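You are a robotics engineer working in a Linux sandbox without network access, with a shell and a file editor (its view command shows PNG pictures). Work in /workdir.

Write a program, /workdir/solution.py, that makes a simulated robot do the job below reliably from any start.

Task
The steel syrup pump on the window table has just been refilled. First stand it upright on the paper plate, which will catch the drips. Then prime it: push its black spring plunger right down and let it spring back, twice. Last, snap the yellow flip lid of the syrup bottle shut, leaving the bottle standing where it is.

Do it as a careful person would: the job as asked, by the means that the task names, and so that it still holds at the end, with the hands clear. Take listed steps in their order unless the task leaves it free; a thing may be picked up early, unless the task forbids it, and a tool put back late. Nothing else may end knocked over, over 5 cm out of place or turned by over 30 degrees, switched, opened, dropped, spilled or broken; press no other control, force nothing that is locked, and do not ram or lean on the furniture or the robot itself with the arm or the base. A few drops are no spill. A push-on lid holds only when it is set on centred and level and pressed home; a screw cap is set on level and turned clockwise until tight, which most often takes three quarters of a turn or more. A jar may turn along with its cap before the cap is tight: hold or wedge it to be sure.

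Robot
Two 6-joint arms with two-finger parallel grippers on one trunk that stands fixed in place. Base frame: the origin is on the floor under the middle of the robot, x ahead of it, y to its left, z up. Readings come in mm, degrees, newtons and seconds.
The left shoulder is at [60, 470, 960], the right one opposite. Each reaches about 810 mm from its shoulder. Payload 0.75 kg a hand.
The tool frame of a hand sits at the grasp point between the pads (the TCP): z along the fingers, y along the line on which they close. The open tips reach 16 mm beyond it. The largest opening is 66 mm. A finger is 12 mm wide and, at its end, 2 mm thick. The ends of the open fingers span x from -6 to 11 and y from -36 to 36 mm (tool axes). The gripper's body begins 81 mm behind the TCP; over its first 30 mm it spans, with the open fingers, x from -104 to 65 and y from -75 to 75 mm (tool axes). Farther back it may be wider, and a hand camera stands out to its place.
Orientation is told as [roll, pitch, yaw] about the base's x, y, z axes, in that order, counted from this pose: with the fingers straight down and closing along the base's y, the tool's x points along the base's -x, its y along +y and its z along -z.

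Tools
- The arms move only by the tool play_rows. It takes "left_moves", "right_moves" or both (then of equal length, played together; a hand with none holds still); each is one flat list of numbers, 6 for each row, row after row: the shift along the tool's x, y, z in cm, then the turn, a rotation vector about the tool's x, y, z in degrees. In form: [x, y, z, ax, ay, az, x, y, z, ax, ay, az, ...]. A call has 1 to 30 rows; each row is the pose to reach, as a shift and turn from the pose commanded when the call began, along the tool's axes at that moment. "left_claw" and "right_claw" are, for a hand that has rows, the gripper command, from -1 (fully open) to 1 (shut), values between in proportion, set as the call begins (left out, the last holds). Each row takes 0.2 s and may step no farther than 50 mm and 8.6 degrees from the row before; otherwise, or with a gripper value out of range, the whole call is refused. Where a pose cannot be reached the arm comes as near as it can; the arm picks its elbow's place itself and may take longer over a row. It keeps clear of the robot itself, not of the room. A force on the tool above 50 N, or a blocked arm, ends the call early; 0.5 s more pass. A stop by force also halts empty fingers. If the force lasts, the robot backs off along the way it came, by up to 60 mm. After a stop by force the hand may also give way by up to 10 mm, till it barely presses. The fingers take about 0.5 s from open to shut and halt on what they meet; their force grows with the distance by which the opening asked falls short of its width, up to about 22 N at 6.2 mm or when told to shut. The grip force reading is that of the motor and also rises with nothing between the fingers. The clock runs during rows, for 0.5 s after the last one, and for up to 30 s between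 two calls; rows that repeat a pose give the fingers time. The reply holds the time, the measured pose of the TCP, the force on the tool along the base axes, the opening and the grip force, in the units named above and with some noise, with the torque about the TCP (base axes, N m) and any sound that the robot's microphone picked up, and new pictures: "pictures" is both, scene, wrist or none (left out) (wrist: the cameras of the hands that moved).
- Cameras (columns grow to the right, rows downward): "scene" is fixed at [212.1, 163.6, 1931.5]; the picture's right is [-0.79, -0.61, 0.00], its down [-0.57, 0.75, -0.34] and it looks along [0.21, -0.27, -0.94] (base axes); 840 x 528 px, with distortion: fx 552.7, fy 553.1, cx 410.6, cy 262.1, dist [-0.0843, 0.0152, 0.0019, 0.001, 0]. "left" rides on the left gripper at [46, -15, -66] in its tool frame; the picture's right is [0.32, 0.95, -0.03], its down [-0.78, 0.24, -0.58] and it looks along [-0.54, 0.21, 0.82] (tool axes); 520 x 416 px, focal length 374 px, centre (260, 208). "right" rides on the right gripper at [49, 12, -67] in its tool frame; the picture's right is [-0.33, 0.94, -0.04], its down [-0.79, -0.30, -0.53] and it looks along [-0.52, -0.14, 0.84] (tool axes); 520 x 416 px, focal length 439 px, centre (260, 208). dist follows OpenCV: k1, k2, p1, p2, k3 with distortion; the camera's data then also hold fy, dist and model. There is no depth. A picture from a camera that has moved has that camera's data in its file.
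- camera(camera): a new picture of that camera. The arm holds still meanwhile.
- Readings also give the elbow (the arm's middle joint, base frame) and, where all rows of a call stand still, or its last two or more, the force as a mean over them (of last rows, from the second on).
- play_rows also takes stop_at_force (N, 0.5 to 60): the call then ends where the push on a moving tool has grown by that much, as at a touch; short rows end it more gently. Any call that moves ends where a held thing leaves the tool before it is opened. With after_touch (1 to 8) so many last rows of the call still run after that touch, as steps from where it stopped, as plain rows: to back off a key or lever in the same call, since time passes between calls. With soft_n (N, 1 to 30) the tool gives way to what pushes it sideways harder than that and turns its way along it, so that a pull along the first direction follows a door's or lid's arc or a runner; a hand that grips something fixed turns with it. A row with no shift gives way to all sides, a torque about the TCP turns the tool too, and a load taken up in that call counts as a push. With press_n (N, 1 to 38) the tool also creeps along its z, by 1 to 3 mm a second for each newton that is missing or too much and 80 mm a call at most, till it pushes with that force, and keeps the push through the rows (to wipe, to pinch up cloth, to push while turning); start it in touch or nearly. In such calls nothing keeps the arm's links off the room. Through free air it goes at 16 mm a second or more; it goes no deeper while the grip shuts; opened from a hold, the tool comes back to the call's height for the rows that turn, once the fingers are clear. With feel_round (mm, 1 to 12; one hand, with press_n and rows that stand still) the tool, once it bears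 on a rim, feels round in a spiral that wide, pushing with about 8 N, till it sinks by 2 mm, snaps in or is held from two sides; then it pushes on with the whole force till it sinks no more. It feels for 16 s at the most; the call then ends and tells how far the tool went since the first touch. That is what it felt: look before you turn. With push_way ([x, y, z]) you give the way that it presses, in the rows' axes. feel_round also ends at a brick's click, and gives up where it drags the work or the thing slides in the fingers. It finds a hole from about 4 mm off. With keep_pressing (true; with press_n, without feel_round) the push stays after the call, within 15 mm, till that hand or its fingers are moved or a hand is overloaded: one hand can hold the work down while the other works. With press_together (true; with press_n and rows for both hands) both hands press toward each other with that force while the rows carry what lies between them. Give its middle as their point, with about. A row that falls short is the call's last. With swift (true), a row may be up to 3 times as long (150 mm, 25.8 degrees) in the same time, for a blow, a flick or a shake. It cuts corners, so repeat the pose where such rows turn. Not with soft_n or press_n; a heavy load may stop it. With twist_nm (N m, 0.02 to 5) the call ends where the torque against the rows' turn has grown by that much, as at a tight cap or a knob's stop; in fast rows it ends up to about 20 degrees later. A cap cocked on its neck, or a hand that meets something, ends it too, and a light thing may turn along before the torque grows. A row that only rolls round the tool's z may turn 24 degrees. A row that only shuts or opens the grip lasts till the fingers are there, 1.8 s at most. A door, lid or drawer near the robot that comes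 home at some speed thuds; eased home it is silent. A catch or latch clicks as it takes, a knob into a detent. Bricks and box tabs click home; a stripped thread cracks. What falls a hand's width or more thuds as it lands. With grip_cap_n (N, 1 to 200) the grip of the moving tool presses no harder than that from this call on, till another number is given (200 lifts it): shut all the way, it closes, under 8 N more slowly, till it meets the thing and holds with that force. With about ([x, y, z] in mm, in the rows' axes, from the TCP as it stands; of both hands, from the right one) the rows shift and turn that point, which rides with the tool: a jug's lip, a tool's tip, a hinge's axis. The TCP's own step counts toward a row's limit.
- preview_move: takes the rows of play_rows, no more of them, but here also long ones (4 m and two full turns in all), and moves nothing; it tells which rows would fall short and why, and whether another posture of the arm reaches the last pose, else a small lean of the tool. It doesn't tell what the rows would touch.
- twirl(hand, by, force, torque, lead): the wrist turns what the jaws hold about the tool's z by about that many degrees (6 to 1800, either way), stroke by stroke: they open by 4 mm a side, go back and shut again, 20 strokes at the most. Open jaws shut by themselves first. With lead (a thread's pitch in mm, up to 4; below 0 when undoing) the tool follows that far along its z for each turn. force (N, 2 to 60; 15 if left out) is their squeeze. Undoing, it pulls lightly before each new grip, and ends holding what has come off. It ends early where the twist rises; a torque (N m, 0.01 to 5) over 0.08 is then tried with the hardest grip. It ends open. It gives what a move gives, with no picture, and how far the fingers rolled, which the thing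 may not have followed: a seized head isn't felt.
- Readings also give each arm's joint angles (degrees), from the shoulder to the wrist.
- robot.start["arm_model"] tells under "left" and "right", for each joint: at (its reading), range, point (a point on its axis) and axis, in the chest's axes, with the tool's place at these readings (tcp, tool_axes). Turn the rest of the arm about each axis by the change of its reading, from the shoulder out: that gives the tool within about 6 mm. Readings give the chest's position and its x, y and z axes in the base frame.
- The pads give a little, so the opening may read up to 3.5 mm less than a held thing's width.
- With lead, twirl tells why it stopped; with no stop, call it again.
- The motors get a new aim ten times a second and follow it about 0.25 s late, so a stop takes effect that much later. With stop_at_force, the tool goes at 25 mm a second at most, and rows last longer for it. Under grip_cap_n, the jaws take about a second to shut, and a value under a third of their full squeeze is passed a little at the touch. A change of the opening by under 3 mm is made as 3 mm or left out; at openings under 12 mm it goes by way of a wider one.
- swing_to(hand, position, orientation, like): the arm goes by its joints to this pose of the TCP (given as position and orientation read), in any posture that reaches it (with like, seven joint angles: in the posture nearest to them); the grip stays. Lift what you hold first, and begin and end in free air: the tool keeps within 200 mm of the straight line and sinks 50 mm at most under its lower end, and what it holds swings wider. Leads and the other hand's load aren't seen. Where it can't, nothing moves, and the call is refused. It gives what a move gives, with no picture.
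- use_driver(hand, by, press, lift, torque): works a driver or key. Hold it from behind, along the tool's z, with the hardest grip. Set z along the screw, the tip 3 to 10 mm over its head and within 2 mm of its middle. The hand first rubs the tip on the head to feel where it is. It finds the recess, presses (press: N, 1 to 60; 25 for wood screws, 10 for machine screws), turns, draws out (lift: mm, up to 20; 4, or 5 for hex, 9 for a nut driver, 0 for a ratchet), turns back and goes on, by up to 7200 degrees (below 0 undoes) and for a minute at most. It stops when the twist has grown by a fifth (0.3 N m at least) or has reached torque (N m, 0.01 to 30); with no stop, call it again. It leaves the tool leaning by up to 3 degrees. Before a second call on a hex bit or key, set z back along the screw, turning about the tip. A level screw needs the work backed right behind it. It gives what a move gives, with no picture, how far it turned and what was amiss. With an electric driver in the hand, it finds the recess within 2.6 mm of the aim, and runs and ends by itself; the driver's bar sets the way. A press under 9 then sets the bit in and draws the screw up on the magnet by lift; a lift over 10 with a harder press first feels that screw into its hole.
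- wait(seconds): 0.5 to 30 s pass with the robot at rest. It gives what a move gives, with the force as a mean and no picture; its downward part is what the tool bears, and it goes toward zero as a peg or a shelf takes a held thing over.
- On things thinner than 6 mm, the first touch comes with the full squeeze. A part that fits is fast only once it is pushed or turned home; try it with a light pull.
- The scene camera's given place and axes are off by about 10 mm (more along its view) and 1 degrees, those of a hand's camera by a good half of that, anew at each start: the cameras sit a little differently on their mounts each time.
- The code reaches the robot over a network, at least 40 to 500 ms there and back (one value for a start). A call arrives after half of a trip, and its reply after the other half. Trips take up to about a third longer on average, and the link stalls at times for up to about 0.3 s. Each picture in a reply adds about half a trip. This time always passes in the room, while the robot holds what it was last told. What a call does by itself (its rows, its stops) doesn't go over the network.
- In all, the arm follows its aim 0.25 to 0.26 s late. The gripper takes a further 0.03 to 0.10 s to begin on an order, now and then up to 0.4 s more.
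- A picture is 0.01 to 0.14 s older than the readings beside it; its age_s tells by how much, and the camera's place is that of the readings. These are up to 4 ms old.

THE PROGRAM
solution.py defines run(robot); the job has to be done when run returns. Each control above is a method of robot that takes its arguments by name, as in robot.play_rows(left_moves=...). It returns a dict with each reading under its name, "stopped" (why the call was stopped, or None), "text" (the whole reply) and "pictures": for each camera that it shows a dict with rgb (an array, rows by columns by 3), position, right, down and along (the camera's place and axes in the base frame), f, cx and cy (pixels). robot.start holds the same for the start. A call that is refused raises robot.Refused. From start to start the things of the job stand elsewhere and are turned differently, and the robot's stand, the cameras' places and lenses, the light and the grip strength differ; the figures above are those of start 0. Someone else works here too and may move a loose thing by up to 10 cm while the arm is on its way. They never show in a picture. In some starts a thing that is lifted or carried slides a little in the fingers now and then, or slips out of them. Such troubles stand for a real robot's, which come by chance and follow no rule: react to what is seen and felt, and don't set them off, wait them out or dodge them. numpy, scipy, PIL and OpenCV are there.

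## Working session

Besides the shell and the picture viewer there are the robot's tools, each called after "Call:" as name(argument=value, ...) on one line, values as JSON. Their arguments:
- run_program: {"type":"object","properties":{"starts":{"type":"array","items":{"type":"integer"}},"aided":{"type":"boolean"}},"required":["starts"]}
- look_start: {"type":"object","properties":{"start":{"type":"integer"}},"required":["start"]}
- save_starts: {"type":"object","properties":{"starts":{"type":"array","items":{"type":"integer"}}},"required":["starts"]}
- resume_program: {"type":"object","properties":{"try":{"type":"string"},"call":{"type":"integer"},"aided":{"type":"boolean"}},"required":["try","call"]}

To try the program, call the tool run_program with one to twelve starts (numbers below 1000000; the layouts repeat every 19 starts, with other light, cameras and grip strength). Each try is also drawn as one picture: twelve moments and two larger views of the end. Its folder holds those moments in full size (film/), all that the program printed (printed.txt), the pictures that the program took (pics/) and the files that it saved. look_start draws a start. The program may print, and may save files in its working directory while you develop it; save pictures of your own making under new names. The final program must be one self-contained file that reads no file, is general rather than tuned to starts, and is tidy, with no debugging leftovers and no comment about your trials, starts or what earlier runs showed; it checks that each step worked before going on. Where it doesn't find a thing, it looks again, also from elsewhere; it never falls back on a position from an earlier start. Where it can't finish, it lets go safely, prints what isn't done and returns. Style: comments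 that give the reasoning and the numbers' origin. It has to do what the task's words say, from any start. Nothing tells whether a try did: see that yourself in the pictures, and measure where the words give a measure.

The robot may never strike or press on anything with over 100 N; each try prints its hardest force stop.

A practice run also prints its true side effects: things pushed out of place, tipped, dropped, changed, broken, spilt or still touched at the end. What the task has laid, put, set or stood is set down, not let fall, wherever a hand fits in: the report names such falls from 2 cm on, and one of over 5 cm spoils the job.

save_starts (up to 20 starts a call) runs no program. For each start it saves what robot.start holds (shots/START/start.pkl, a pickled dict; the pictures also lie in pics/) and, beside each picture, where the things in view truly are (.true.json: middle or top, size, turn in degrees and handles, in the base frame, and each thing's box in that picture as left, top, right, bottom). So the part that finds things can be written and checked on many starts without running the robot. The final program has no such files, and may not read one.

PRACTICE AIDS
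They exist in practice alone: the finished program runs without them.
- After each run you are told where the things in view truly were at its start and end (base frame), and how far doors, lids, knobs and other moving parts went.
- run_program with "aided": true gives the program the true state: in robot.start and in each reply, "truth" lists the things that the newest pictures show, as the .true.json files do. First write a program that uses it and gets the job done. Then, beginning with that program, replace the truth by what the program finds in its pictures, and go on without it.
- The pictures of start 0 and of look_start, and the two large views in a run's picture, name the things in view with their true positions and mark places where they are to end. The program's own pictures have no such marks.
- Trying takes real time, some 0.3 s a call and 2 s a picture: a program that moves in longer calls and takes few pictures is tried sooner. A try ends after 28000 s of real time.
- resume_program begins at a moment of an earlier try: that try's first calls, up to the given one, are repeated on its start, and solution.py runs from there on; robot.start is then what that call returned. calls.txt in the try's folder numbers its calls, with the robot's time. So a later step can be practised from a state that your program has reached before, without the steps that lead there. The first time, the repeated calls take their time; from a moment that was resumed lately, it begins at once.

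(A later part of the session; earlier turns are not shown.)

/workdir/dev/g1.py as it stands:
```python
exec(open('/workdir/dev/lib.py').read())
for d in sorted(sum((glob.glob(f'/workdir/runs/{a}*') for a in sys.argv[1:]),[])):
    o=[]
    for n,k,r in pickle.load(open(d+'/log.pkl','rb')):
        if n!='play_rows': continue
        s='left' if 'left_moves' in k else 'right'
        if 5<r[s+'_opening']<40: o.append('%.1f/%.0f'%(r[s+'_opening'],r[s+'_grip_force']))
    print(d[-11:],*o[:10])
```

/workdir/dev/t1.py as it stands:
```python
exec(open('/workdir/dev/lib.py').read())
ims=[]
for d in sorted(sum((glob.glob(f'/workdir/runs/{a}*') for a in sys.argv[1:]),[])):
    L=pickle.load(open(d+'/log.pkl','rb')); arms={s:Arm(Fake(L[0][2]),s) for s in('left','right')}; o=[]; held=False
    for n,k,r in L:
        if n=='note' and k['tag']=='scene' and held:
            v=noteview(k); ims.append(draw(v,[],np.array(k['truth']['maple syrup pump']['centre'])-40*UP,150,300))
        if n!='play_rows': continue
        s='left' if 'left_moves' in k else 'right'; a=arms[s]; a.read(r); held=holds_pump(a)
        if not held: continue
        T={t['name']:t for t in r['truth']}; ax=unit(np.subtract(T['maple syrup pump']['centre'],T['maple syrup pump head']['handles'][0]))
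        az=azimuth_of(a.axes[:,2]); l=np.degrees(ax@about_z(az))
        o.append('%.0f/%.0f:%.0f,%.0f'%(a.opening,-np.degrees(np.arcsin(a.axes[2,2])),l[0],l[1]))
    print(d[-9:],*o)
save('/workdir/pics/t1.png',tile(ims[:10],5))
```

```bash
cd /workdir; python dev/sum.py 026
```

```text
026_start4 carry lr h28-64 tilt9 F45 e3.2 rel8>3 rel4>0 err [-10  -1] arm [ 4 -1] out68 seen31/69 | l582 13.0@30/39 e6.9 d-1.6 s-0 13.0@25/37 e6.2 d-1.6 s-1 | l-100 (137 0.93) (136 0.78) fold13/0 F-4 (14 0.88) F35 tilt0 d-4 (-5 0.67) q0.75
026_start10 carry r h35-40 tilt2 F23 e2.0 rel5>1 err [-9 -2] arm [7 1] out72 seen28/72 | r535 13.0@24/41 e4.4 d-2.5 s-1 13.0@27/46 e4.5 d-3.0 s-1 | r70 (112 0.86) | r80 (114 0.83) (113 0.79) fold27/0 F6 (27 0.89) F6 tilt3 d-18 (7 0.78) F43 tilt1 d-11 (-1 0.64) q0.73
026_start13 carry rr h20-48 tilt16 F31 e2.4 rel12>3 err [-7  4] arm [7 0] out71 seen31/70 | r669 13.0@38/42 e7.6 d-0.4 s-0 13.0@37/48 e8.3 d-1.2 s-1 | r70 (116 0.90) (117 0.92) fold14/0 F-2 (14 0.88) F13 tilt1 d-2 (4 0.90) q0.68
      55.0 TROUBLE the pump has slid in the fingers
026_start29 carry r h34-41 tilt2 F24 e1.9 rel0>0 err [-8 -5] arm [7 0] out71 seen28/74 | r532 13.0@19/34 e4.0 d-2.1 s-1 13.0@28/46 e6.6 d-3.3 s-0 | r70 (115 0.90) | r80 (115 0.84) (114 0.88) fold29/0 F7 (30 0.92) F6 tilt4 d-19 (5 0.81) F12 tilt0 d-10 (0 0.66) q0.74
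026_start30 carry r h34-40 tilt2 F33 e2.4 rel3>0 err [3 2] arm [ 7 -1] out79 seen19/81 | r680 13.0@32/40 e6.6 d-1.3 s-0 13.0@32/43 e5.5 d-1.2 s-0 | l-90 (112 0.89) (111 0.86) fold5/0 F-5 (-0 0.85) F34 tilt0 d0 (-1 0.66) q0.68
026_start33 carry l h37-43 tilt2 F29 e3.1 rel2>0 err [16  0] arm [7 0] out76 seen26/79 | l645 13.0@31/42 e6.2 d-0.9 s1 13.0@23/36 e6.3 d-1.2 s-1 | l-100 (142 0.88) (138 0.84) fold6/2 F6 (-4 0.85) F44 tilt3 d1 (-9 0.73) q0.72
026_start34 carry r h38-49 tilt2 F34 e2.2 rel2>1 err [0 2] arm [6 0] out76 seen23/77 | l652 13.0@38/43 e6.6 d-1.5 s0 13.0@30/40 e6.2 d-1.0 s0 | l-90 (121 0.86) (122 0.81) fold8/0 F5 (-0 0.83) F27 tilt1 d-4 (-0 0.64) q0.62
026_start35 carry r h34-45 tilt2 F33 e2.0 rel3>0 err [-1 -3] arm [ 6 -1] out75 seen22/78 | l670 13.0@31/48 e5.5 d-0.8 s-1 13.0@36/46 e7.9 d-0.5 s-1 | l-90 (119 0.95) (119 0.92) fold6/0 F5 (-2 0.79) F29 tilt2 d0 (-8 0.67) q0.66
```

```bash
cd /workdir && f() { sed -E 's/ F \[[^]]*\]//' | cut -c1-150; }; grep -E "^[0-9.]+ +(light|shut|bear|lowered|righted|opened|backed|grip)" runs/026_start13/dbg.txt | head -13 | f; python dev/g1.py 026_start13 026_start4; python dev/t1.py 026_start4 | cut -c1-330;  grep -E "^[0-9.]+ +(grip|carried|on )" runs/026_start4/dbg.txt | head -4| f; awk '/lid plan/{f=1} f' runs/026_start10/dbg.txt | grep -E "^[0-9.]+ +(press|Lseen|skew|track|Lfolded)" | sed -E 's/ e \[[^]]*\]//' | f | head -14
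```

```text
12.2 grip plan 20 ['right' 39.24 [23 12 7.74] 24.24 [22.5 39.8 83.7 154.5 38.5 21.0]]
36.0 light p [607.4 -353.8 956.6] e [-0.28 0.44 0.33 -0.02] 30.3 | -0.0 [-2.4 -16.2 38.4] 1.0 0
39.0 light p [608.0 -352.9 959.8] e [0.0 0.0 0.0 0.0] 28.9 | -0.0 [-3.0 -17.1 35.2] 1.0 0
40.4 shut p [608.0 -352.9 959.8] e [-0.01 0.01 0.04 -0.02] 28.1 | -0.0 [-3.0 -17.1 35.2] 1.0 0
43.2 bear p [613.5 -350.3 1005.0] e [2.3 1.3 -1.4 -2.0] 31.8 | -0.0 [-6.5 -18.7 18.0] 20.0 12
44.6 bear p [611.7 -350.9 1018.4] e [2.3 0.7 -1.1 -1.8] 31.8 | -0.0 [-6.7 -19.1 16.6] 31.0 16
47.4 lowered p [613.2 -350.5 996.6] e [1.48 0.69 -1.21 -1.61] 31.8 | -0.0 [-6.2 -19.5 16.4] 10.0 14
51.4 opened p [614.6 -350.7 984.3] e [-0.18 0.55 0.1 -0.3] 65.9 | -0.0 [38.4 -13.3 9.7] 0.0 0
55.0 backed p [556.0 -387.4 990.1] e [1.17 -0.37 0.11 -0.06] 65.9 | -0.0 [97.0 23.4 3.9] 0.0 0
65.7 grip plan 18 ['right' 39.25 [23 12 7.74] 24.25 [25.0 39.0 80.7 148.4 33.4 27.7]]
88.9 light p [655.1 -347.2 954.8] e [-0.61 0.46 0.19 0.44] 31.1 | -0.0 [-2.1 -16.8 40.2] 1.0 0
92.0 light p [655.9 -346.2 957.3] e [-0.46 0.47 -0.19 0.01] 29.2 | -0.0 [-2.9 -17.8 37.7] 1.0 0
93.4 shut p [656.0 -346.1 957.3] e [-0.45 0.45 -0.19 -0.01] 28.9 | -0.0 [-3.0 -17.9 37.7] 1.0 0
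026_start13 30.3/3 28.9/3 28.9/3 28.1/32 31.8/33 31.8/33 31.8/32 31.8/33 31.8/33 31.1/4
/026_start4 32.5/2 30.0/2 30.0/2 28.5/2 28.5/2 28.2/22 27.2/19 27.2/20 27.0/20 27.0/20
26_start4 32/12:0,0 30/10:0,0 30/10:0,0 28/10:0,0 28/10:0,0 28/9:0,0 27/-3:2,-1 27/-2:0,-1 27/-1:-1,-1 27/-1:-2,-1 27/0:-3,-1 27/1:-4,-1 27/2:-5,-0 27/3:-6,-0 27/3:-6,-1 27/4:-7,-0 27/5:-7,-0 27/6:-9,0 27/6:-9,2 27/6:-8,2 27/4:-7,3 28/5:-3,2 32/13:-2,0 30/12:-1,0 30/12:-1,0 29/11:-1,0 29/11:-1,0 28/11:-1,0 27/-2:0,1 27/-2:-0,2 2
14.5 on plate 235.88 326.69
14.5 grip plan 14 ['left' 25.66 [15 12 7.74] 11.46 [-54.6 52.5 51.0 91.4 92.6 76.6]]
98.7 carried [-22.8 -3.1 214.0] [-17.4 -15.5 -48.3] 40.57 [-55.3 55.9 43.0 83.5 94.2 80.9]
129.5 on plate 36.25 64.2
200.9 track [352.1 -621.4 776.6 0.9 -47.8 112.3 -0.0 0.5] 0.95 0.86 1.65
205.2 track [349.6 -626.4 775.5 0.9 -48.3 114.2 -0.5 0.9] 0.93 0.83 1.63
209.5 track [364.4 -626.5 775.5 0.9 -46.6 113.0 -0.5 0.6] 0.93 0.79 1.63
209.5 Lseen [364.4 -626.5 926.3] p [321.2 -657.8 993.0] 65.9 | 109.6 [392.0 -635.0] 931.0 0 -141.0
209.5 skew right [-0.0 -7.4 -1.4] [0.6 3.3 -0.8]
231.1 Lfolded p [355.1 -628.0 952.3] 0.0 | 27.0 [392.0 -635.0] 931.0 0 -141.0
237.0 track [376.2 -631.8 782.4 0.9 -50.4 26.8 0.7 -0.2] 0.94 0.89 1.45
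237.0 Lseen [376.2 -631.8 934.9] p [345.6 -658.3 999.9] 65.9 | 27.0 [392.0 -635.0] 931.0 0 -141.0
243.5 press 36.48 [0.0 0.0] p [361.1 -630.7 972.3] 0.0 | 27.0 [392.0 -635.0] 931.0 0 -141.0
244.5 press 31.24 [-0.7 0.4] p [360.4 -630.3 967.1] 0.0 | 27.0 [392.0 -635.0] 931.0 0 -141.0
245.5 press 25.98 [-1.8 0.9] p [359.3 -629.8 961.9] 0.0 | 27.0 [392.0 -635.0] 931.0 0 -141.0
246.7 press 20.35 [-1.4 -0.6] p [359.7 -631.3 956.3] 0.0 | 26.4 [392.0 -635.0] 932.0 0 -141.0
248.0 press 14.78 [-0.3 0.1] p [360.8 -630.6 950.7] 0.0 | 20.5 [394.0 -636.0] 933.0 2 -141.0
249.0 press 10.9 [-1.0 1.2] p [360.1 -629.5 946.8] 0.0 | 14.1 [394.0 -636.0] 933.0 2 -141.0
```

```bash
cd /workdir && wc -l src/*.py dev/dbg.py && cat src/a_head.py src/b_view.py src/c_fingers.py
```

```text
  104 src/a_head.py
  148 src/b_view.py
   44 src/c_fingers.py
  225 src/d_things.py
  229 src/e_arm.py
  165 src/f_table.py
  248 src/g_job.py
  195 src/h_press.py
   33 src/i_run.py
   43 dev/dbg.py
 1434 total
"""Stand the syrup pump on the plate, prime it twice, and snap the bottle's lid shut.

The arms' readings and the cameras' mounts are each off by up to a centimetre, which
is more than the pump's neck or the lid forgive.  So the scene camera only says roughly
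where things are; each hand camera is first lined up with its own fingers, and then
measures a thing from close by, in the posture in which the hand will touch it.

Units: mm, degrees, newtons; base frame unless said otherwise.
"""
import contextlib
import itertools
from collections import namedtuple

import cv2
import numpy as np
from scipy.spatial.transform import Rotation

UP = np.array([0.0, 0.0, 1.0])

# The pump's outline, fitted to close pictures: (radius, height from the top of the knob).
PUMP_HEIGHT, PUMP_RADIUS = 234.0, 55.0
KNOB_TOP, KNOB_FOOT = (17.2, -0.7), (18.0, -18.3)
NECK_TOP, NECK_FOOT = (14.2, -34.4), (19.9, -56.7)
SHOULDER, BODY_TOP = (52.5, -64.4), (PUMP_RADIUS, -69.0)
PUMP_PROFILE = [KNOB_TOP, KNOB_FOOT, (4.5, -18.4), (4.5, -34.3), NECK_TOP, NECK_FOOT, SHOULDER, BODY_TOP]
SPOUT_LENGTH, SPOUT_DEPTH = 100.0, 10.0
STROKE = 13.0                # the plunger's travel, a little less than its bare stem

# A 9-inch paper plate.
PLATE_RADIUS, PLATE_HEIGHT, PLATE_FLOOR = 117.5, 20.0, 7.0

# A bottle of middle size; real ones are up to a tenth larger or smaller all over.
BOTTLE_HEIGHT, BOTTLE_RADIUS = 162.0, 35.0
CAP_RADIUS, CAP_HEIGHT, LID_THICKNESS = 18.5, 15.0, 9.0
HINGE = np.array([CAP_RADIUS, 0.0, 1.0])      # from the middle of the cap's top

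# A dining table; the real height is taken from the pictures.
USUAL_TABLE = 770.0


class Trouble(Exception):
    """A step has gone wrong; the text says how."""


class Stopped(Trouble):
    """The robot has ended a move early."""


# ---------------------------------------------------------------- geometry

def unit(v):
    return v / np.linalg.norm(v, axis=-1, keepdims=True)


def heading(azimuth):
    """Level unit vector(s) for azimuth(s) in degrees."""
    a = np.radians(azimuth)
    return np.stack([np.cos(a), np.sin(a), np.zeros_like(a)], axis=-1)


def azimuth_of(v):
    return np.degrees(np.arctan2(v[1], v[0]))


def dip_of(v):
    return np.degrees(np.arctan2(-v[2], np.hypot(v[0], v[1])))


def wrapped(angle):
    return (angle + 180) % 360 - 180


def at_height(point, height):
    return np.r_[point[:2], height]


def level_distance(a, b):
    return np.linalg.norm((a - b)[..., :2], axis=-1)


def turn(rotation_vector):
    return Rotation.from_rotvec(rotation_vector, degrees=True).as_matrix()


def turn_vector(matrix):
    return Rotation.from_matrix(matrix).as_rotvec(degrees=True)


def about_y(angle):
    c, s = np.cos(np.radians(angle)), np.sin(np.radians(angle))
    return np.array([[c, 0, s], [0, 1, 0], [-s, 0, c]])


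def about_z(angle):
    c, s = np.cos(np.radians(angle)), np.sin(np.radians(angle))
    return np.array([[c, -s, 0], [s, c, 0], [0, 0, 1]])


def grid(*spans):
    """All points of a lattice, given as (half width, step) for each axis."""
    ticks = [np.arange(-half, half + step / 2, step) for half, step in spans]
    return np.stack(np.meshgrid(*ticks, indexing="ij"), axis=-1).reshape(-1, len(spans))


# ---------------------------------------------------------------- pictures

def sample(image, pixels):
    """Bilinear lookup at pixels of any leading shape; 0 outside the picture."""
    flat = pixels.reshape(-1, 2).astype(np.float32)
    count = len(flat)
    flat = np.pad(flat, ((0, 1024 - count % 1024), (0, 0))).reshape(-1, 1024, 2)  # remap wants 2-D
    values = cv2.remap(image, flat, None, cv2.INTER_LINEAR)
    return values.reshape(-1, *image.shape[2:])[:count].reshape(pixels.shape[:-1] + image.shape[2:])


def edge_field(image):
    """Edge direction as (cos, sin) of the doubled angle, whatever the edge's contrast."""
    gy, gx = np.gradient(image, axis=(0, 1))
    strength = (gx * gx + gy * gy).sum(axis=2)
    floor = 6 * np.percentile(strength, 35) + 5e-5           # the camera's grain
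    field = np.dstack([(gx * gx - gy * gy).sum(axis=2), (2 * gx * gy).sum(axis=2)])
    return field / (strength + floor)[..., None]


class View:
    """A picture with its camera; the columns of axes are right, down and along."""

    def __init__(self, picture, position=None, axes=None):
        self.picture = picture
        self.position = np.array(picture["position"] if position is None else position, float)
        if axes is None:
            axes = np.column_stack([picture[key] for key in ("right", "down", "along")])
        self.axes = axes
        self.rgb = cv2.GaussianBlur(np.asarray(picture["rgb"], np.float32) / 255, (0, 0), 0.8)
        # The root lifts the edges among dark things (fingers, knob, table).
        self.tone = np.sqrt(self.rgb + 0.02)
        self.grey = self.tone.min(axis=2)
        self.free = np.pad(np.ones(np.subtract(self.grey.shape, 8), np.float32), 4)
        self.edges = {}

    def project(self, points):
        p = self.picture
        local = (points - self.position) @ self.axes
        depth = np.maximum(local[..., 2], 1.0)
        x, y = local[..., 0] / depth, local[..., 1] / depth
        if p.get("dist") is not None:
            k1, k2, p1, p2, k3 = p["dist"]
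            r2 = np.minimum(x * x + y * y, 1.5)      # the polynomial folds back far outside
            gain = 1 + r2 * (k1 + r2 * (k2 + r2 * k3))
            x, y = (x * gain + 2 * p1 * x * y + p2 * (r2 + 2 * x * x),
                    y * gain + 2 * p2 * x * y + p1 * (r2 + 2 * y * y))
        return np.stack([p["cx"] - 0.5 + p["f"] * x,
                         p["cy"] - 0.5 + p.get("fy", p["f"]) * y], axis=-1)

    def shows(self, pixels):
        return sample(self.free, pixels) > 0.5

    def covered_by(self, corners):
        """The pixels that a convex body covers."""
        hull = cv2.convexHull(np.round(self.project(corners) * 8).astype(np.int32))
        return cv2.fillConvexPoly(np.zeros(self.grey.shape, np.uint8), hull, 1, shift=3) > 0

    def values(self, image, points, shifts):
        """The image's values at the points, one row for each shift of them."""
        return sample(image, self.project(points + shifts[:, None]))

    def middle(self, height):
        """Where the camera's axis meets that height."""
        return self.position + self.axes[:, 2] * (height - self.position[2]) / self.axes[2, 2]

    def pixel_size(self, point):
        """Millimetres per pixel at that point."""
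        return (point - self.position) @ self.axes[:, 2] / self.picture["f"]

    def normals(self, points, tangents):
        along = unit(self.project(points + 0.1 * tangents) - self.project(points) + 1e-9)
        return np.stack([-along[..., 1], along[..., 0]], axis=-1)

    def agreement(self, points, tangents, shifts, blur):
        """For each shift of an outline, how well the picture's edges run along it."""
        nx, ny = self.normals(points + shifts.mean(axis=0), tangents).T
        if blur not in self.edges:
            self.edges[blur] = cv2.GaussianBlur(edge_field(self.tone), (0, 0), blur)
        field = self.values(self.edges[blur], points, shifts)
        return (field[..., 0] * (nx * nx - ny * ny) + field[..., 1] * 2 * nx * ny).mean(axis=1)

    def nearest_edges(self, points, tangents, reach):
        """Across an outline, the best edge within reach pixels: places, normals, weights."""
        pixels, normals = self.project(points), self.normals(points, tangents)
        steps = np.arange(-reach - 1, reach + 1.1, 0.5)
        line = pixels[:, None] + steps[:, None] * normals[:, None]
        side = normals[:, None, ::-1] * [1, -1]
        profile = sum(sample(self.tone, line + k * side) for k in (-1.5, 0, 1.5)) / 3
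        slope = np.linalg.norm(profile[:, 2:] - profile[:, :-2], axis=2)
        before, here, after = slope[:, :-2], slope[:, 1:-1], slope[:, 2:]
        steps = steps[2:-2]
        merit = np.where((here >= before) & (here > after), here / (here + 0.03), 0)
        best = np.argmax(merit * np.exp(-0.5 * (steps / reach) ** 2), axis=1)
        pick = np.arange(len(points)), best
        vertex = (before - after)[pick] / np.minimum((before - 2 * here + after)[pick], -1e-9)
        offsets = steps[best] + 0.25 * np.clip(vertex, -1, 1)
        inside = self.shows(line[:, 0]) & self.shows(line[:, -1])
        weights = np.clip(3 * merit[pick] - 0.6, 0, 1) * inside   # grain alone stays under 0.2
        return pixels + offsets[:, None] * normals, normals, weights


def narrowing(first):
    """Search widths in pixels for the rounds of a fit."""
    return np.round(np.geomspace(first, 2, 6)).tolist() + [2]


def fit_outline(views, outline, start, spread, prior=None, reaches=narrowing(8)):
    """Fit a model's parameters to the edges in one or more views.

    outline(parameters, view) gives points, their tangents and whether each can be seen.
    spread is how far each parameter is expected to lie from its prior.  Returns the
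    parameters and the share of the visible outline that lies on an edge.
    """
    x = np.array(start, float)
    prior = x.copy() if prior is None else np.array(prior, float)
    spread = np.array(spread, float)
    for reach in reaches:
        rows, gaps, weights, visible = [], [], [], []
        for view in views:
            points, tangents, seen = outline(x, view)
            edges, normals, weight = view.nearest_edges(points, tangents, reach)
            pixels = view.project(points)
            nudged = [view.project(outline(x + step, view)[0]) for step in np.diag(spread * 1e-3)]
            rows.append(((np.array(nudged) - pixels) * normals).sum(axis=2).T * 1e3)
            gaps.append(((edges - pixels) * normals).sum(axis=1))
            weights.append(weight * seen)
            visible.append(seen & view.shows(pixels))
        rows, gaps, weights, visible = map(np.concatenate, (rows, gaps, weights, visible))
        step = np.zeros(len(x))
        for _ in range(4):
            # Stray edges are weighted down; the 1/4 says that neighbours err together.
            w = weights / (1 + ((gaps - rows @ step) / (reach / 3)) ** 2) / 4
            step = np.linalg.solve((rows.T * w) @ rows + np.eye(len(x)),
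                                   (rows.T * w) @ gaps + (prior - x) / spread)
        x += step * spread
    on_edge = (np.abs(gaps - rows @ step) < 1.5) * weights
    return x, on_edge.sum() / max(visible.sum(), len(visible) / 4)


def segments(ends, count):
    """Points and tangents along straight edges, given as pairs of end points."""
    ends = np.array(ends, float)
    start, span = ends[:, :1], ends[:, 1:] - ends[:, :1]
    points = start + span * ((np.arange(count) + 0.5) / count)[:, None]
    return points.reshape(-1, 3), np.repeat(unit(span[:, 0]), count, axis=0)


# ---------------------------------------------------------------- the fingers

# A finger is a hollow wedge.  Its edges were fitted to hand-camera pictures (tool axes):
# the end runs from x = -0.9 to 9.2 at z = 16.1, and the slopes are per mm back from it.
TIP_LOW, TIP_HIGH, TIP_Z, TIP_THICKNESS = -0.9, 9.2, 16.1, 1.3
SLOPE_LOW, SLOPE_HIGH, SLOPE_INNER, SLOPE_OUTER = -0.345, 0.203, 0.091, 0.437
HOLLOW_X, HOLLOW_BACK = 3.05, 18.3


def finger_edges(opening):
    """The fingers' edges that the hand's camera sees, in tool axes."""
    high = np.array([TIP_HIGH, opening / 2, TIP_Z])
    low = np.array([TIP_LOW, opening / 2, TIP_Z])
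    outer = high + [0, TIP_THICKNESS, 0]
    hollow = np.array([HOLLOW_X, opening / 2 + SLOPE_INNER * HOLLOW_BACK, TIP_Z - HOLLOW_BACK])
    rising, falling = np.array([[SLOPE_HIGH, SLOPE_INNER, -1], [SLOPE_LOW, SLOPE_INNER, -1]])
    one = np.array([(high, low), (high, high + 36 * rising), (low, low + 36 * falling),
                    (outer, outer + 36 * np.array([SLOPE_HIGH, SLOPE_OUTER, -1])),
                    (hollow, hollow + 26 * rising), (hollow, hollow + 26 * falling)])
    return segments(np.concatenate([one, one * [1, -1, 1]]), 12)


def finger_corners(opening, side, backs):
    """The corners of one finger's cross sections, at these distances back from its end."""
    return np.array([(x, side * (opening / 2 + y), TIP_Z - back) for back in backs
                     for x in (TIP_LOW + SLOPE_LOW * back, TIP_HIGH + SLOPE_HIGH * back)
                     for y in (0, TIP_THICKNESS + SLOPE_OUTER * back)])


def fit_mount(view, opening):
    """Where a hand's camera truly sits, from its fingers; view is given in tool axes."""
    points, tangents = finger_edges(opening)
    # Four times the stated error of the mount, which is largest along the view.
    shifts = grid((13, 1), (13, 1), (26, 2)) @ view.axes.T
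    shift = shifts[view.agreement(points[::3], tangents[::3], shifts, 2.0).argmax()]

    def outline(x, _):
        moved = (points + x[:3] - view.position) @ turn(x[3:]).T + view.position
        return moved, tangents, np.ones(len(points), bool)

    x, quality = fit_outline([view], outline, np.r_[shift, 0, 0, 0], [5] * 3 + [0.5] * 3, np.zeros(6))
    return view.position - x[:3], turn(x[3:]).T @ view.axes, quality
```

```bash
cd /workdir && cat src/d_things.py
```

```text
# ---------------------------------------------------------------- finding the things

# The top of the knob, the spout's azimuth, and the turn off upright.
Pump = namedtuple("Pump", "top spout lean")
# The middle of the cap's top, the scale, the hinge's azimuth from there, and the lid's angle.
Bottle = namedtuple("Bottle", "cap size hinge angle")


def ring(radius, height, count):
    """Points and tangents of a level circle round the origin."""
    azimuths = np.arange(count) * 360 / count
    return radius * heading(azimuths) + height * UP, heading(azimuths + 90)


def flanks(upper, lower, eye, count):
    """The two straight outlines of a cone between (radius, height) ends, as seen from eye."""
    slope = (upper[0] - lower[0]) / (upper[1] - lower[1])
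    width = (upper[0] + slope * (eye[2] - upper[1])) / max(np.hypot(eye[0], eye[1]), 1)
    half = np.degrees(np.arccos(np.clip(width, -1, 1)))
    return segments([[radius * heading(azimuth_of(eye) + side) + height * UP
                      for radius, height in (upper, lower)] for side in (-half, half)], count)


def joined(parts):
    return tuple(np.concatenate(column) for column in zip(*parts))


def rays(points, eye):
    """Samples of the first 10 cm from each point toward the eye, to see what hides it."""
    return points[:, None] + np.geomspace(2, 100, 22)[:, None] * unit(eye - points)[:, None]


def best_places(shifts, scores, apart, count=3):
    """The best few shifts that lie apart from each other."""
    for _ in range(count):
        best = shifts[scores.argmax()]
        yield best
        scores = np.where(np.linalg.norm(shifts - best, axis=1) < apart, -np.inf, scores)


def search_lattice(view, near, reach, doubt):
    """Shifts to try, and the blur in pixels that bridges the gaps between them."""
    size = view.pixel_size(near)
    step = max(1.5 * size, reach / 80, 3.0)
    heights = (0, 1) if size > 1 else (2 * doubt, doubt)     # from afar, height hardly shows
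    return grid((reach, step), (reach, step), heights), float(np.clip(step / size / 2, 1, 6))


def find_plate(view, near, reach, doubt):
    """The middle of the plate's rim, within reach of near; doubt is that of its height."""
    points, tangents = ring(PLATE_RADIUS, 0, 96)
    shifts = grid((reach, 8), (reach, 8), (0, 1))
    inner, middle, outer = (view.values(view.grey, near + points[::4] * scale, shifts)
                            for scale in (0.7, 0.92, 1.08))
    scores = np.clip(np.minimum(inner, middle) - outer, 0, 0.15).mean(axis=1) / 0.15
    centre, quality = fit_outline([view], lambda x, _: (x + points, tangents, True),
                                  near + shifts[scores.argmax()], [30, 30, doubt])
    dbg("plate", centre, quality, scores.max())
    # A third of the rim is enough: the arm and the pump may hide the rest.
    return centre if min(quality, scores.max()) > 0.35 else None


def pump_outline(x, view):
    """x holds the top of the knob and the pump's lean about the base's x and y."""
    axes = turn([x[3], x[4], 0])
    eye = (view.position - x[:3]) @ axes
    points, tangents = joined([
        ring(*SHOULDER, 48), ring(*BODY_TOP, 48), ring(*KNOB_TOP, 28), ring(*KNOB_FOOT, 28),
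        ring(*NECK_TOP, 20), ring(*NECK_FOOT, 28), flanks((KNOB_FOOT[0], -3), KNOB_FOOT, eye, 4),
        flanks(NECK_TOP, NECK_FOOT, eye, 5), flanks(BODY_TOP, (BODY_TOP[0], -150), eye, 6)])
    path = rays(points, eye)
    radii, heights = np.transpose(PUMP_PROFILE)
    seen = (level_distance(path, 0) > np.interp(-path[..., 2], -heights, radii, left=0) - 1).all(axis=1)
    # The rounded shoulder shows an edge only where its surface turns away from the eye.
    sight = eye - points[:48]
    outward, upward = (sight * unit(points[:48] * [1, 1, 0])).sum(axis=1), sight[:, 2]
    bevel = 2 * outward + upward > 0
    seen[:96] &= np.r_[~bevel, bevel & (outward < 0.1 * upward)]
    return x[:3] + points @ axes.T, tangents @ axes.T, seen


def find_pump(view, near, reach, doubt, spout=None):
    """The pump, by its outline and by its black knob over a bright shoulder."""
    points, tangents, seen = pump_outline(np.r_[near, 0, 0], view)
    shifts, blur = search_lattice(view, near, reach, doubt)
    knob = view.values(view.grey, near + ring(10, -8, 6)[0], shifts).max(axis=1)
    shoulder = np.percentile(view.values(view.grey, near + ring(42, -62, 12)[0], shifts), 60, axis=1)
    contrast = np.clip(shoulder - knob, 0, 0.25)
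    shifts, contrast = shifts[contrast > 0.08], contrast[contrast > 0.08]
    if not len(shifts):
        return None
    scores = contrast + view.agreement(points[seen][::2], tangents[seen][::2], shifts, blur)

    def fit(start):
        return fit_outline([view], pump_outline, start, [30, 30, doubt, 4, 4],
                           np.r_[start[:2], near[2], 0, 0], narrowing(3 * blur))

    fits = [fit(np.r_[near + shift, 0, 0]) for shift in best_places(shifts, scores, 6, 6)]
    x, quality = max(fits + [fit(x) for x, _ in fits], key=lambda result: result[1])
    dbg("pump", x, quality, scores.max())
    if quality < 0.57:
        return None
    if spout is None:
        sides = segments([[(25, y, -SPOUT_DEPTH), (SPOUT_LENGTH - 8, y, -SPOUT_DEPTH)] for y in (-3, 3)], 12)
        spout = max(range(-180, 180, 4), key=lambda azimuth: view.agreement(
            *(part @ about_z(azimuth).T for part in sides), x[None, :3], blur))
    return Pump(x[:3], spout, np.r_[x[3:], 0])


def knob_height(view, pump):
    """The height of the knob's top, wherever it is on its stroke."""
    points, tangents = joined([ring(*KNOB_TOP, 28), ring(*KNOB_FOOT, 28)])
    shifts = grid((0, 1), (0, 1), (STROKE / 2 + 1, 0.5)) - STROKE / 2 * UP
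    return (pump.top + shifts[view.agreement(pump.top + points, tangents, shifts, 2.0).argmax()])[2]


def bottle_outline(x, view):
    """x holds the bottle's foot, its scale, the hinge's azimuth, the lid's angle and the lean.

    One picture cannot tell size from distance, but the foot has to be on the table.
    """
    axes = turn([x[6], x[7], 0]) @ about_z(x[4])
    top = x[:3] + x[3] * BOTTLE_HEIGHT * UP
    eye = (view.position - top) @ axes / x[3]
    swing = about_y(x[5])
    cap = joined([ring(CAP_RADIUS, 0, 32), ring(CAP_RADIUS, -CAP_HEIGHT, 20),
                  flanks((CAP_RADIUS, -1), (CAP_RADIUS, 1 - CAP_HEIGHT), eye, 3)])
    lid = joined([ring(CAP_RADIUS, 1, 28), ring(CAP_RADIUS - 0.5, LID_THICKNESS, 28)])
    points, tangents = joined([cap, (HINGE + (lid[0] - HINGE) @ swing.T, lid[1] @ swing.T)])

    def in_disc(path, low, high):
        return (level_distance(path, 0) < CAP_RADIUS - 0.7) & (path[..., 2] > low) & (path[..., 2] < high)

    path = rays(points, eye)
    inside = in_disc(path, -CAP_HEIGHT, 0) | in_disc(HINGE + (path - HINGE) @ swing, 1, LID_THICKNESS)
    return top + x[3] * points @ axes.T, tangents @ axes.T, ~inside.any(axis=1)


def yellowness(view):
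    """How yellow each pixel is, and whether that is strong enough for the bottle."""
    red, green, blue = np.moveaxis(view.rgb, 2, 0)
    yellow = np.minimum(red, green) - blue
    return yellow, (yellow > 0.27 * view.rgb.max(axis=2) + 0.02).astype(np.float32)


def track_bottle(view, last, reach, doubt):
    """From close by, a bottle that was seen before; its lid may stand at any angle."""
    foot = last.cap - last.size * BOTTLE_HEIGHT * UP
    shifts, blur = search_lattice(view, last.cap, reach, doubt)
    yellow = yellowness(view)[0]
    collar = last.cap + ring(0.6 * CAP_RADIUS, -5, 8)[0]
    shifts = shifts[view.values(yellow, collar, shifts).min(axis=1) > 0.1]
    if not len(shifts):
        return None

    def merit(x, share):
        """A shut lid is a mere circle, which also fits a bare cap: the longer outline wins."""
        points, _, seen = bottle_outline(x, view)
        covered = view.covered_by(points[:-56]) | view.covered_by(points[-56:])
        area = np.where(yellow > 0.05, 1, -3)[covered].sum() * view.pixel_size(points[0]) ** 2
        return share + 0.4 * area / (np.pi * (x[3] * CAP_RADIUS) ** 2)

    starts = []
    for grown, turned, angle in itertools.product((-doubt, 0, doubt), (-10, 0, 10), range(0, 151, 10)):
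        lid = [last.size + grown / 100, last.hinge + turned, angle, 0, 0]
        guess = last.cap - lid[0] * BOTTLE_HEIGHT * UP
        points, tangents, seen = bottle_outline(np.r_[guess, lid], view)
        scores = view.agreement(points[seen], tangents[seen], shifts, blur)
        starts.append((np.r_[guess + shifts[scores.argmax()], lid], scores.max()))
    starts.sort(key=lambda start: merit(*start))
    x, quality = max((fit_outline([view], bottle_outline, start, [30, 30, doubt, doubt / 150, 12, 12, 2, 2],
                                  np.r_[start[:2], foot[2], last.size, last.hinge, start[5:]], narrowing(3 * blur))
                      for start, _ in starts[-8:]), key=lambda fit: merit(*fit))
    dbg("track", x, x[3], quality, merit(x, quality))
    return Bottle(x[:3] + x[3] * BOTTLE_HEIGHT * UP, *x[3:6]) if quality > (0.5 if x[5] < 15 else 0.65) else None


def find_bottle(view, foot, reach, doubt, hinge=None):
    """The bottle, by its bright yellow cap, and the way that its lid stands.

    A lid that is down hides where its hinge is, so it is looked for only with hinge given.
    """
    near = foot + BOTTLE_HEIGHT * UP
    points, tangents = ring(CAP_RADIUS, 0, 24)
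    middle = near + 0.6 * points[::3]
    shifts, blur = search_lattice(view, near, reach, doubt)
    yellow, strong = yellowness(view)
    shifts = shifts[view.values(strong, middle, shifts).mean(axis=1) > 0.8]
    # A chair's seat may be as yellow, but it is far larger.
    shifts = shifts[view.values(strong, near + 4 * points, shifts).mean(axis=1) < 0.5]
    if not len(shifts):
        return None
    scores = (view.values(yellow, middle, shifts).mean(axis=1)
              + view.agreement(near + points, tangents, shifts, blur))
    # The lid has the cap's hue; the amber body lies about 0.15 further toward red.
    red, green, blue = np.moveaxis(view.rgb, 2, 0)
    hue = (green - blue) / np.maximum(red - blue, 0.02)
    hue -= np.median(view.values(hue, middle, shifts[[scores.argmax()]]))
    capness = np.where(strong, np.clip(2.2 + 25 * hue, -1, 1), -1) * view.free

    def merit(x):
        """The model should cover what has the cap's hue, with its outline along edges.

        Lid and cap have the same size; the cap is the brighter of the two.
        """
        outline, along, seen = bottle_outline(x, view)
        covered = view.covered_by(outline[:-56]) | view.covered_by(outline[-56:])
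        area = capness[covered].sum() * view.pixel_size(near) ** 2 / (np.pi * CAP_RADIUS ** 2)
        return (0.5 * area + view.agreement(outline[seen], along[seen], np.zeros((1, 3)), blur)[0]
                + 2 * view.values(yellow, middle - near, outline[None, :32].mean(axis=1)).mean())

    lids = list(itertools.product(range(-180, 180, 12), (100, 118, 134, 148)))
    if hinge is not None:
        lids += [(hinge, angle) for angle in (3, 20, 40, 60, 80)]
    starts = sorted((np.r_[foot + shift, 1, lid, 0, 0] for shift in best_places(shifts, scores, 10)
                     for lid in lids), key=merit, reverse=True)
    x, quality = max((fit_outline([view], bottle_outline, start, [30, 30, doubt, 0.05, 12, 12, 2, 2],
                                  np.r_[start[:2], foot[2], start[3:]], narrowing(3 * blur))
                      for start in starts[:6]), key=lambda fit: merit(fit[0]))
    dbg("bottle", x, quality, merit(x))
    if quality < 0.5 or merit(x) < 1:
        return None
    return Bottle(x[:3] + x[3] * BOTTLE_HEIGHT * UP, *x[3:6])
```

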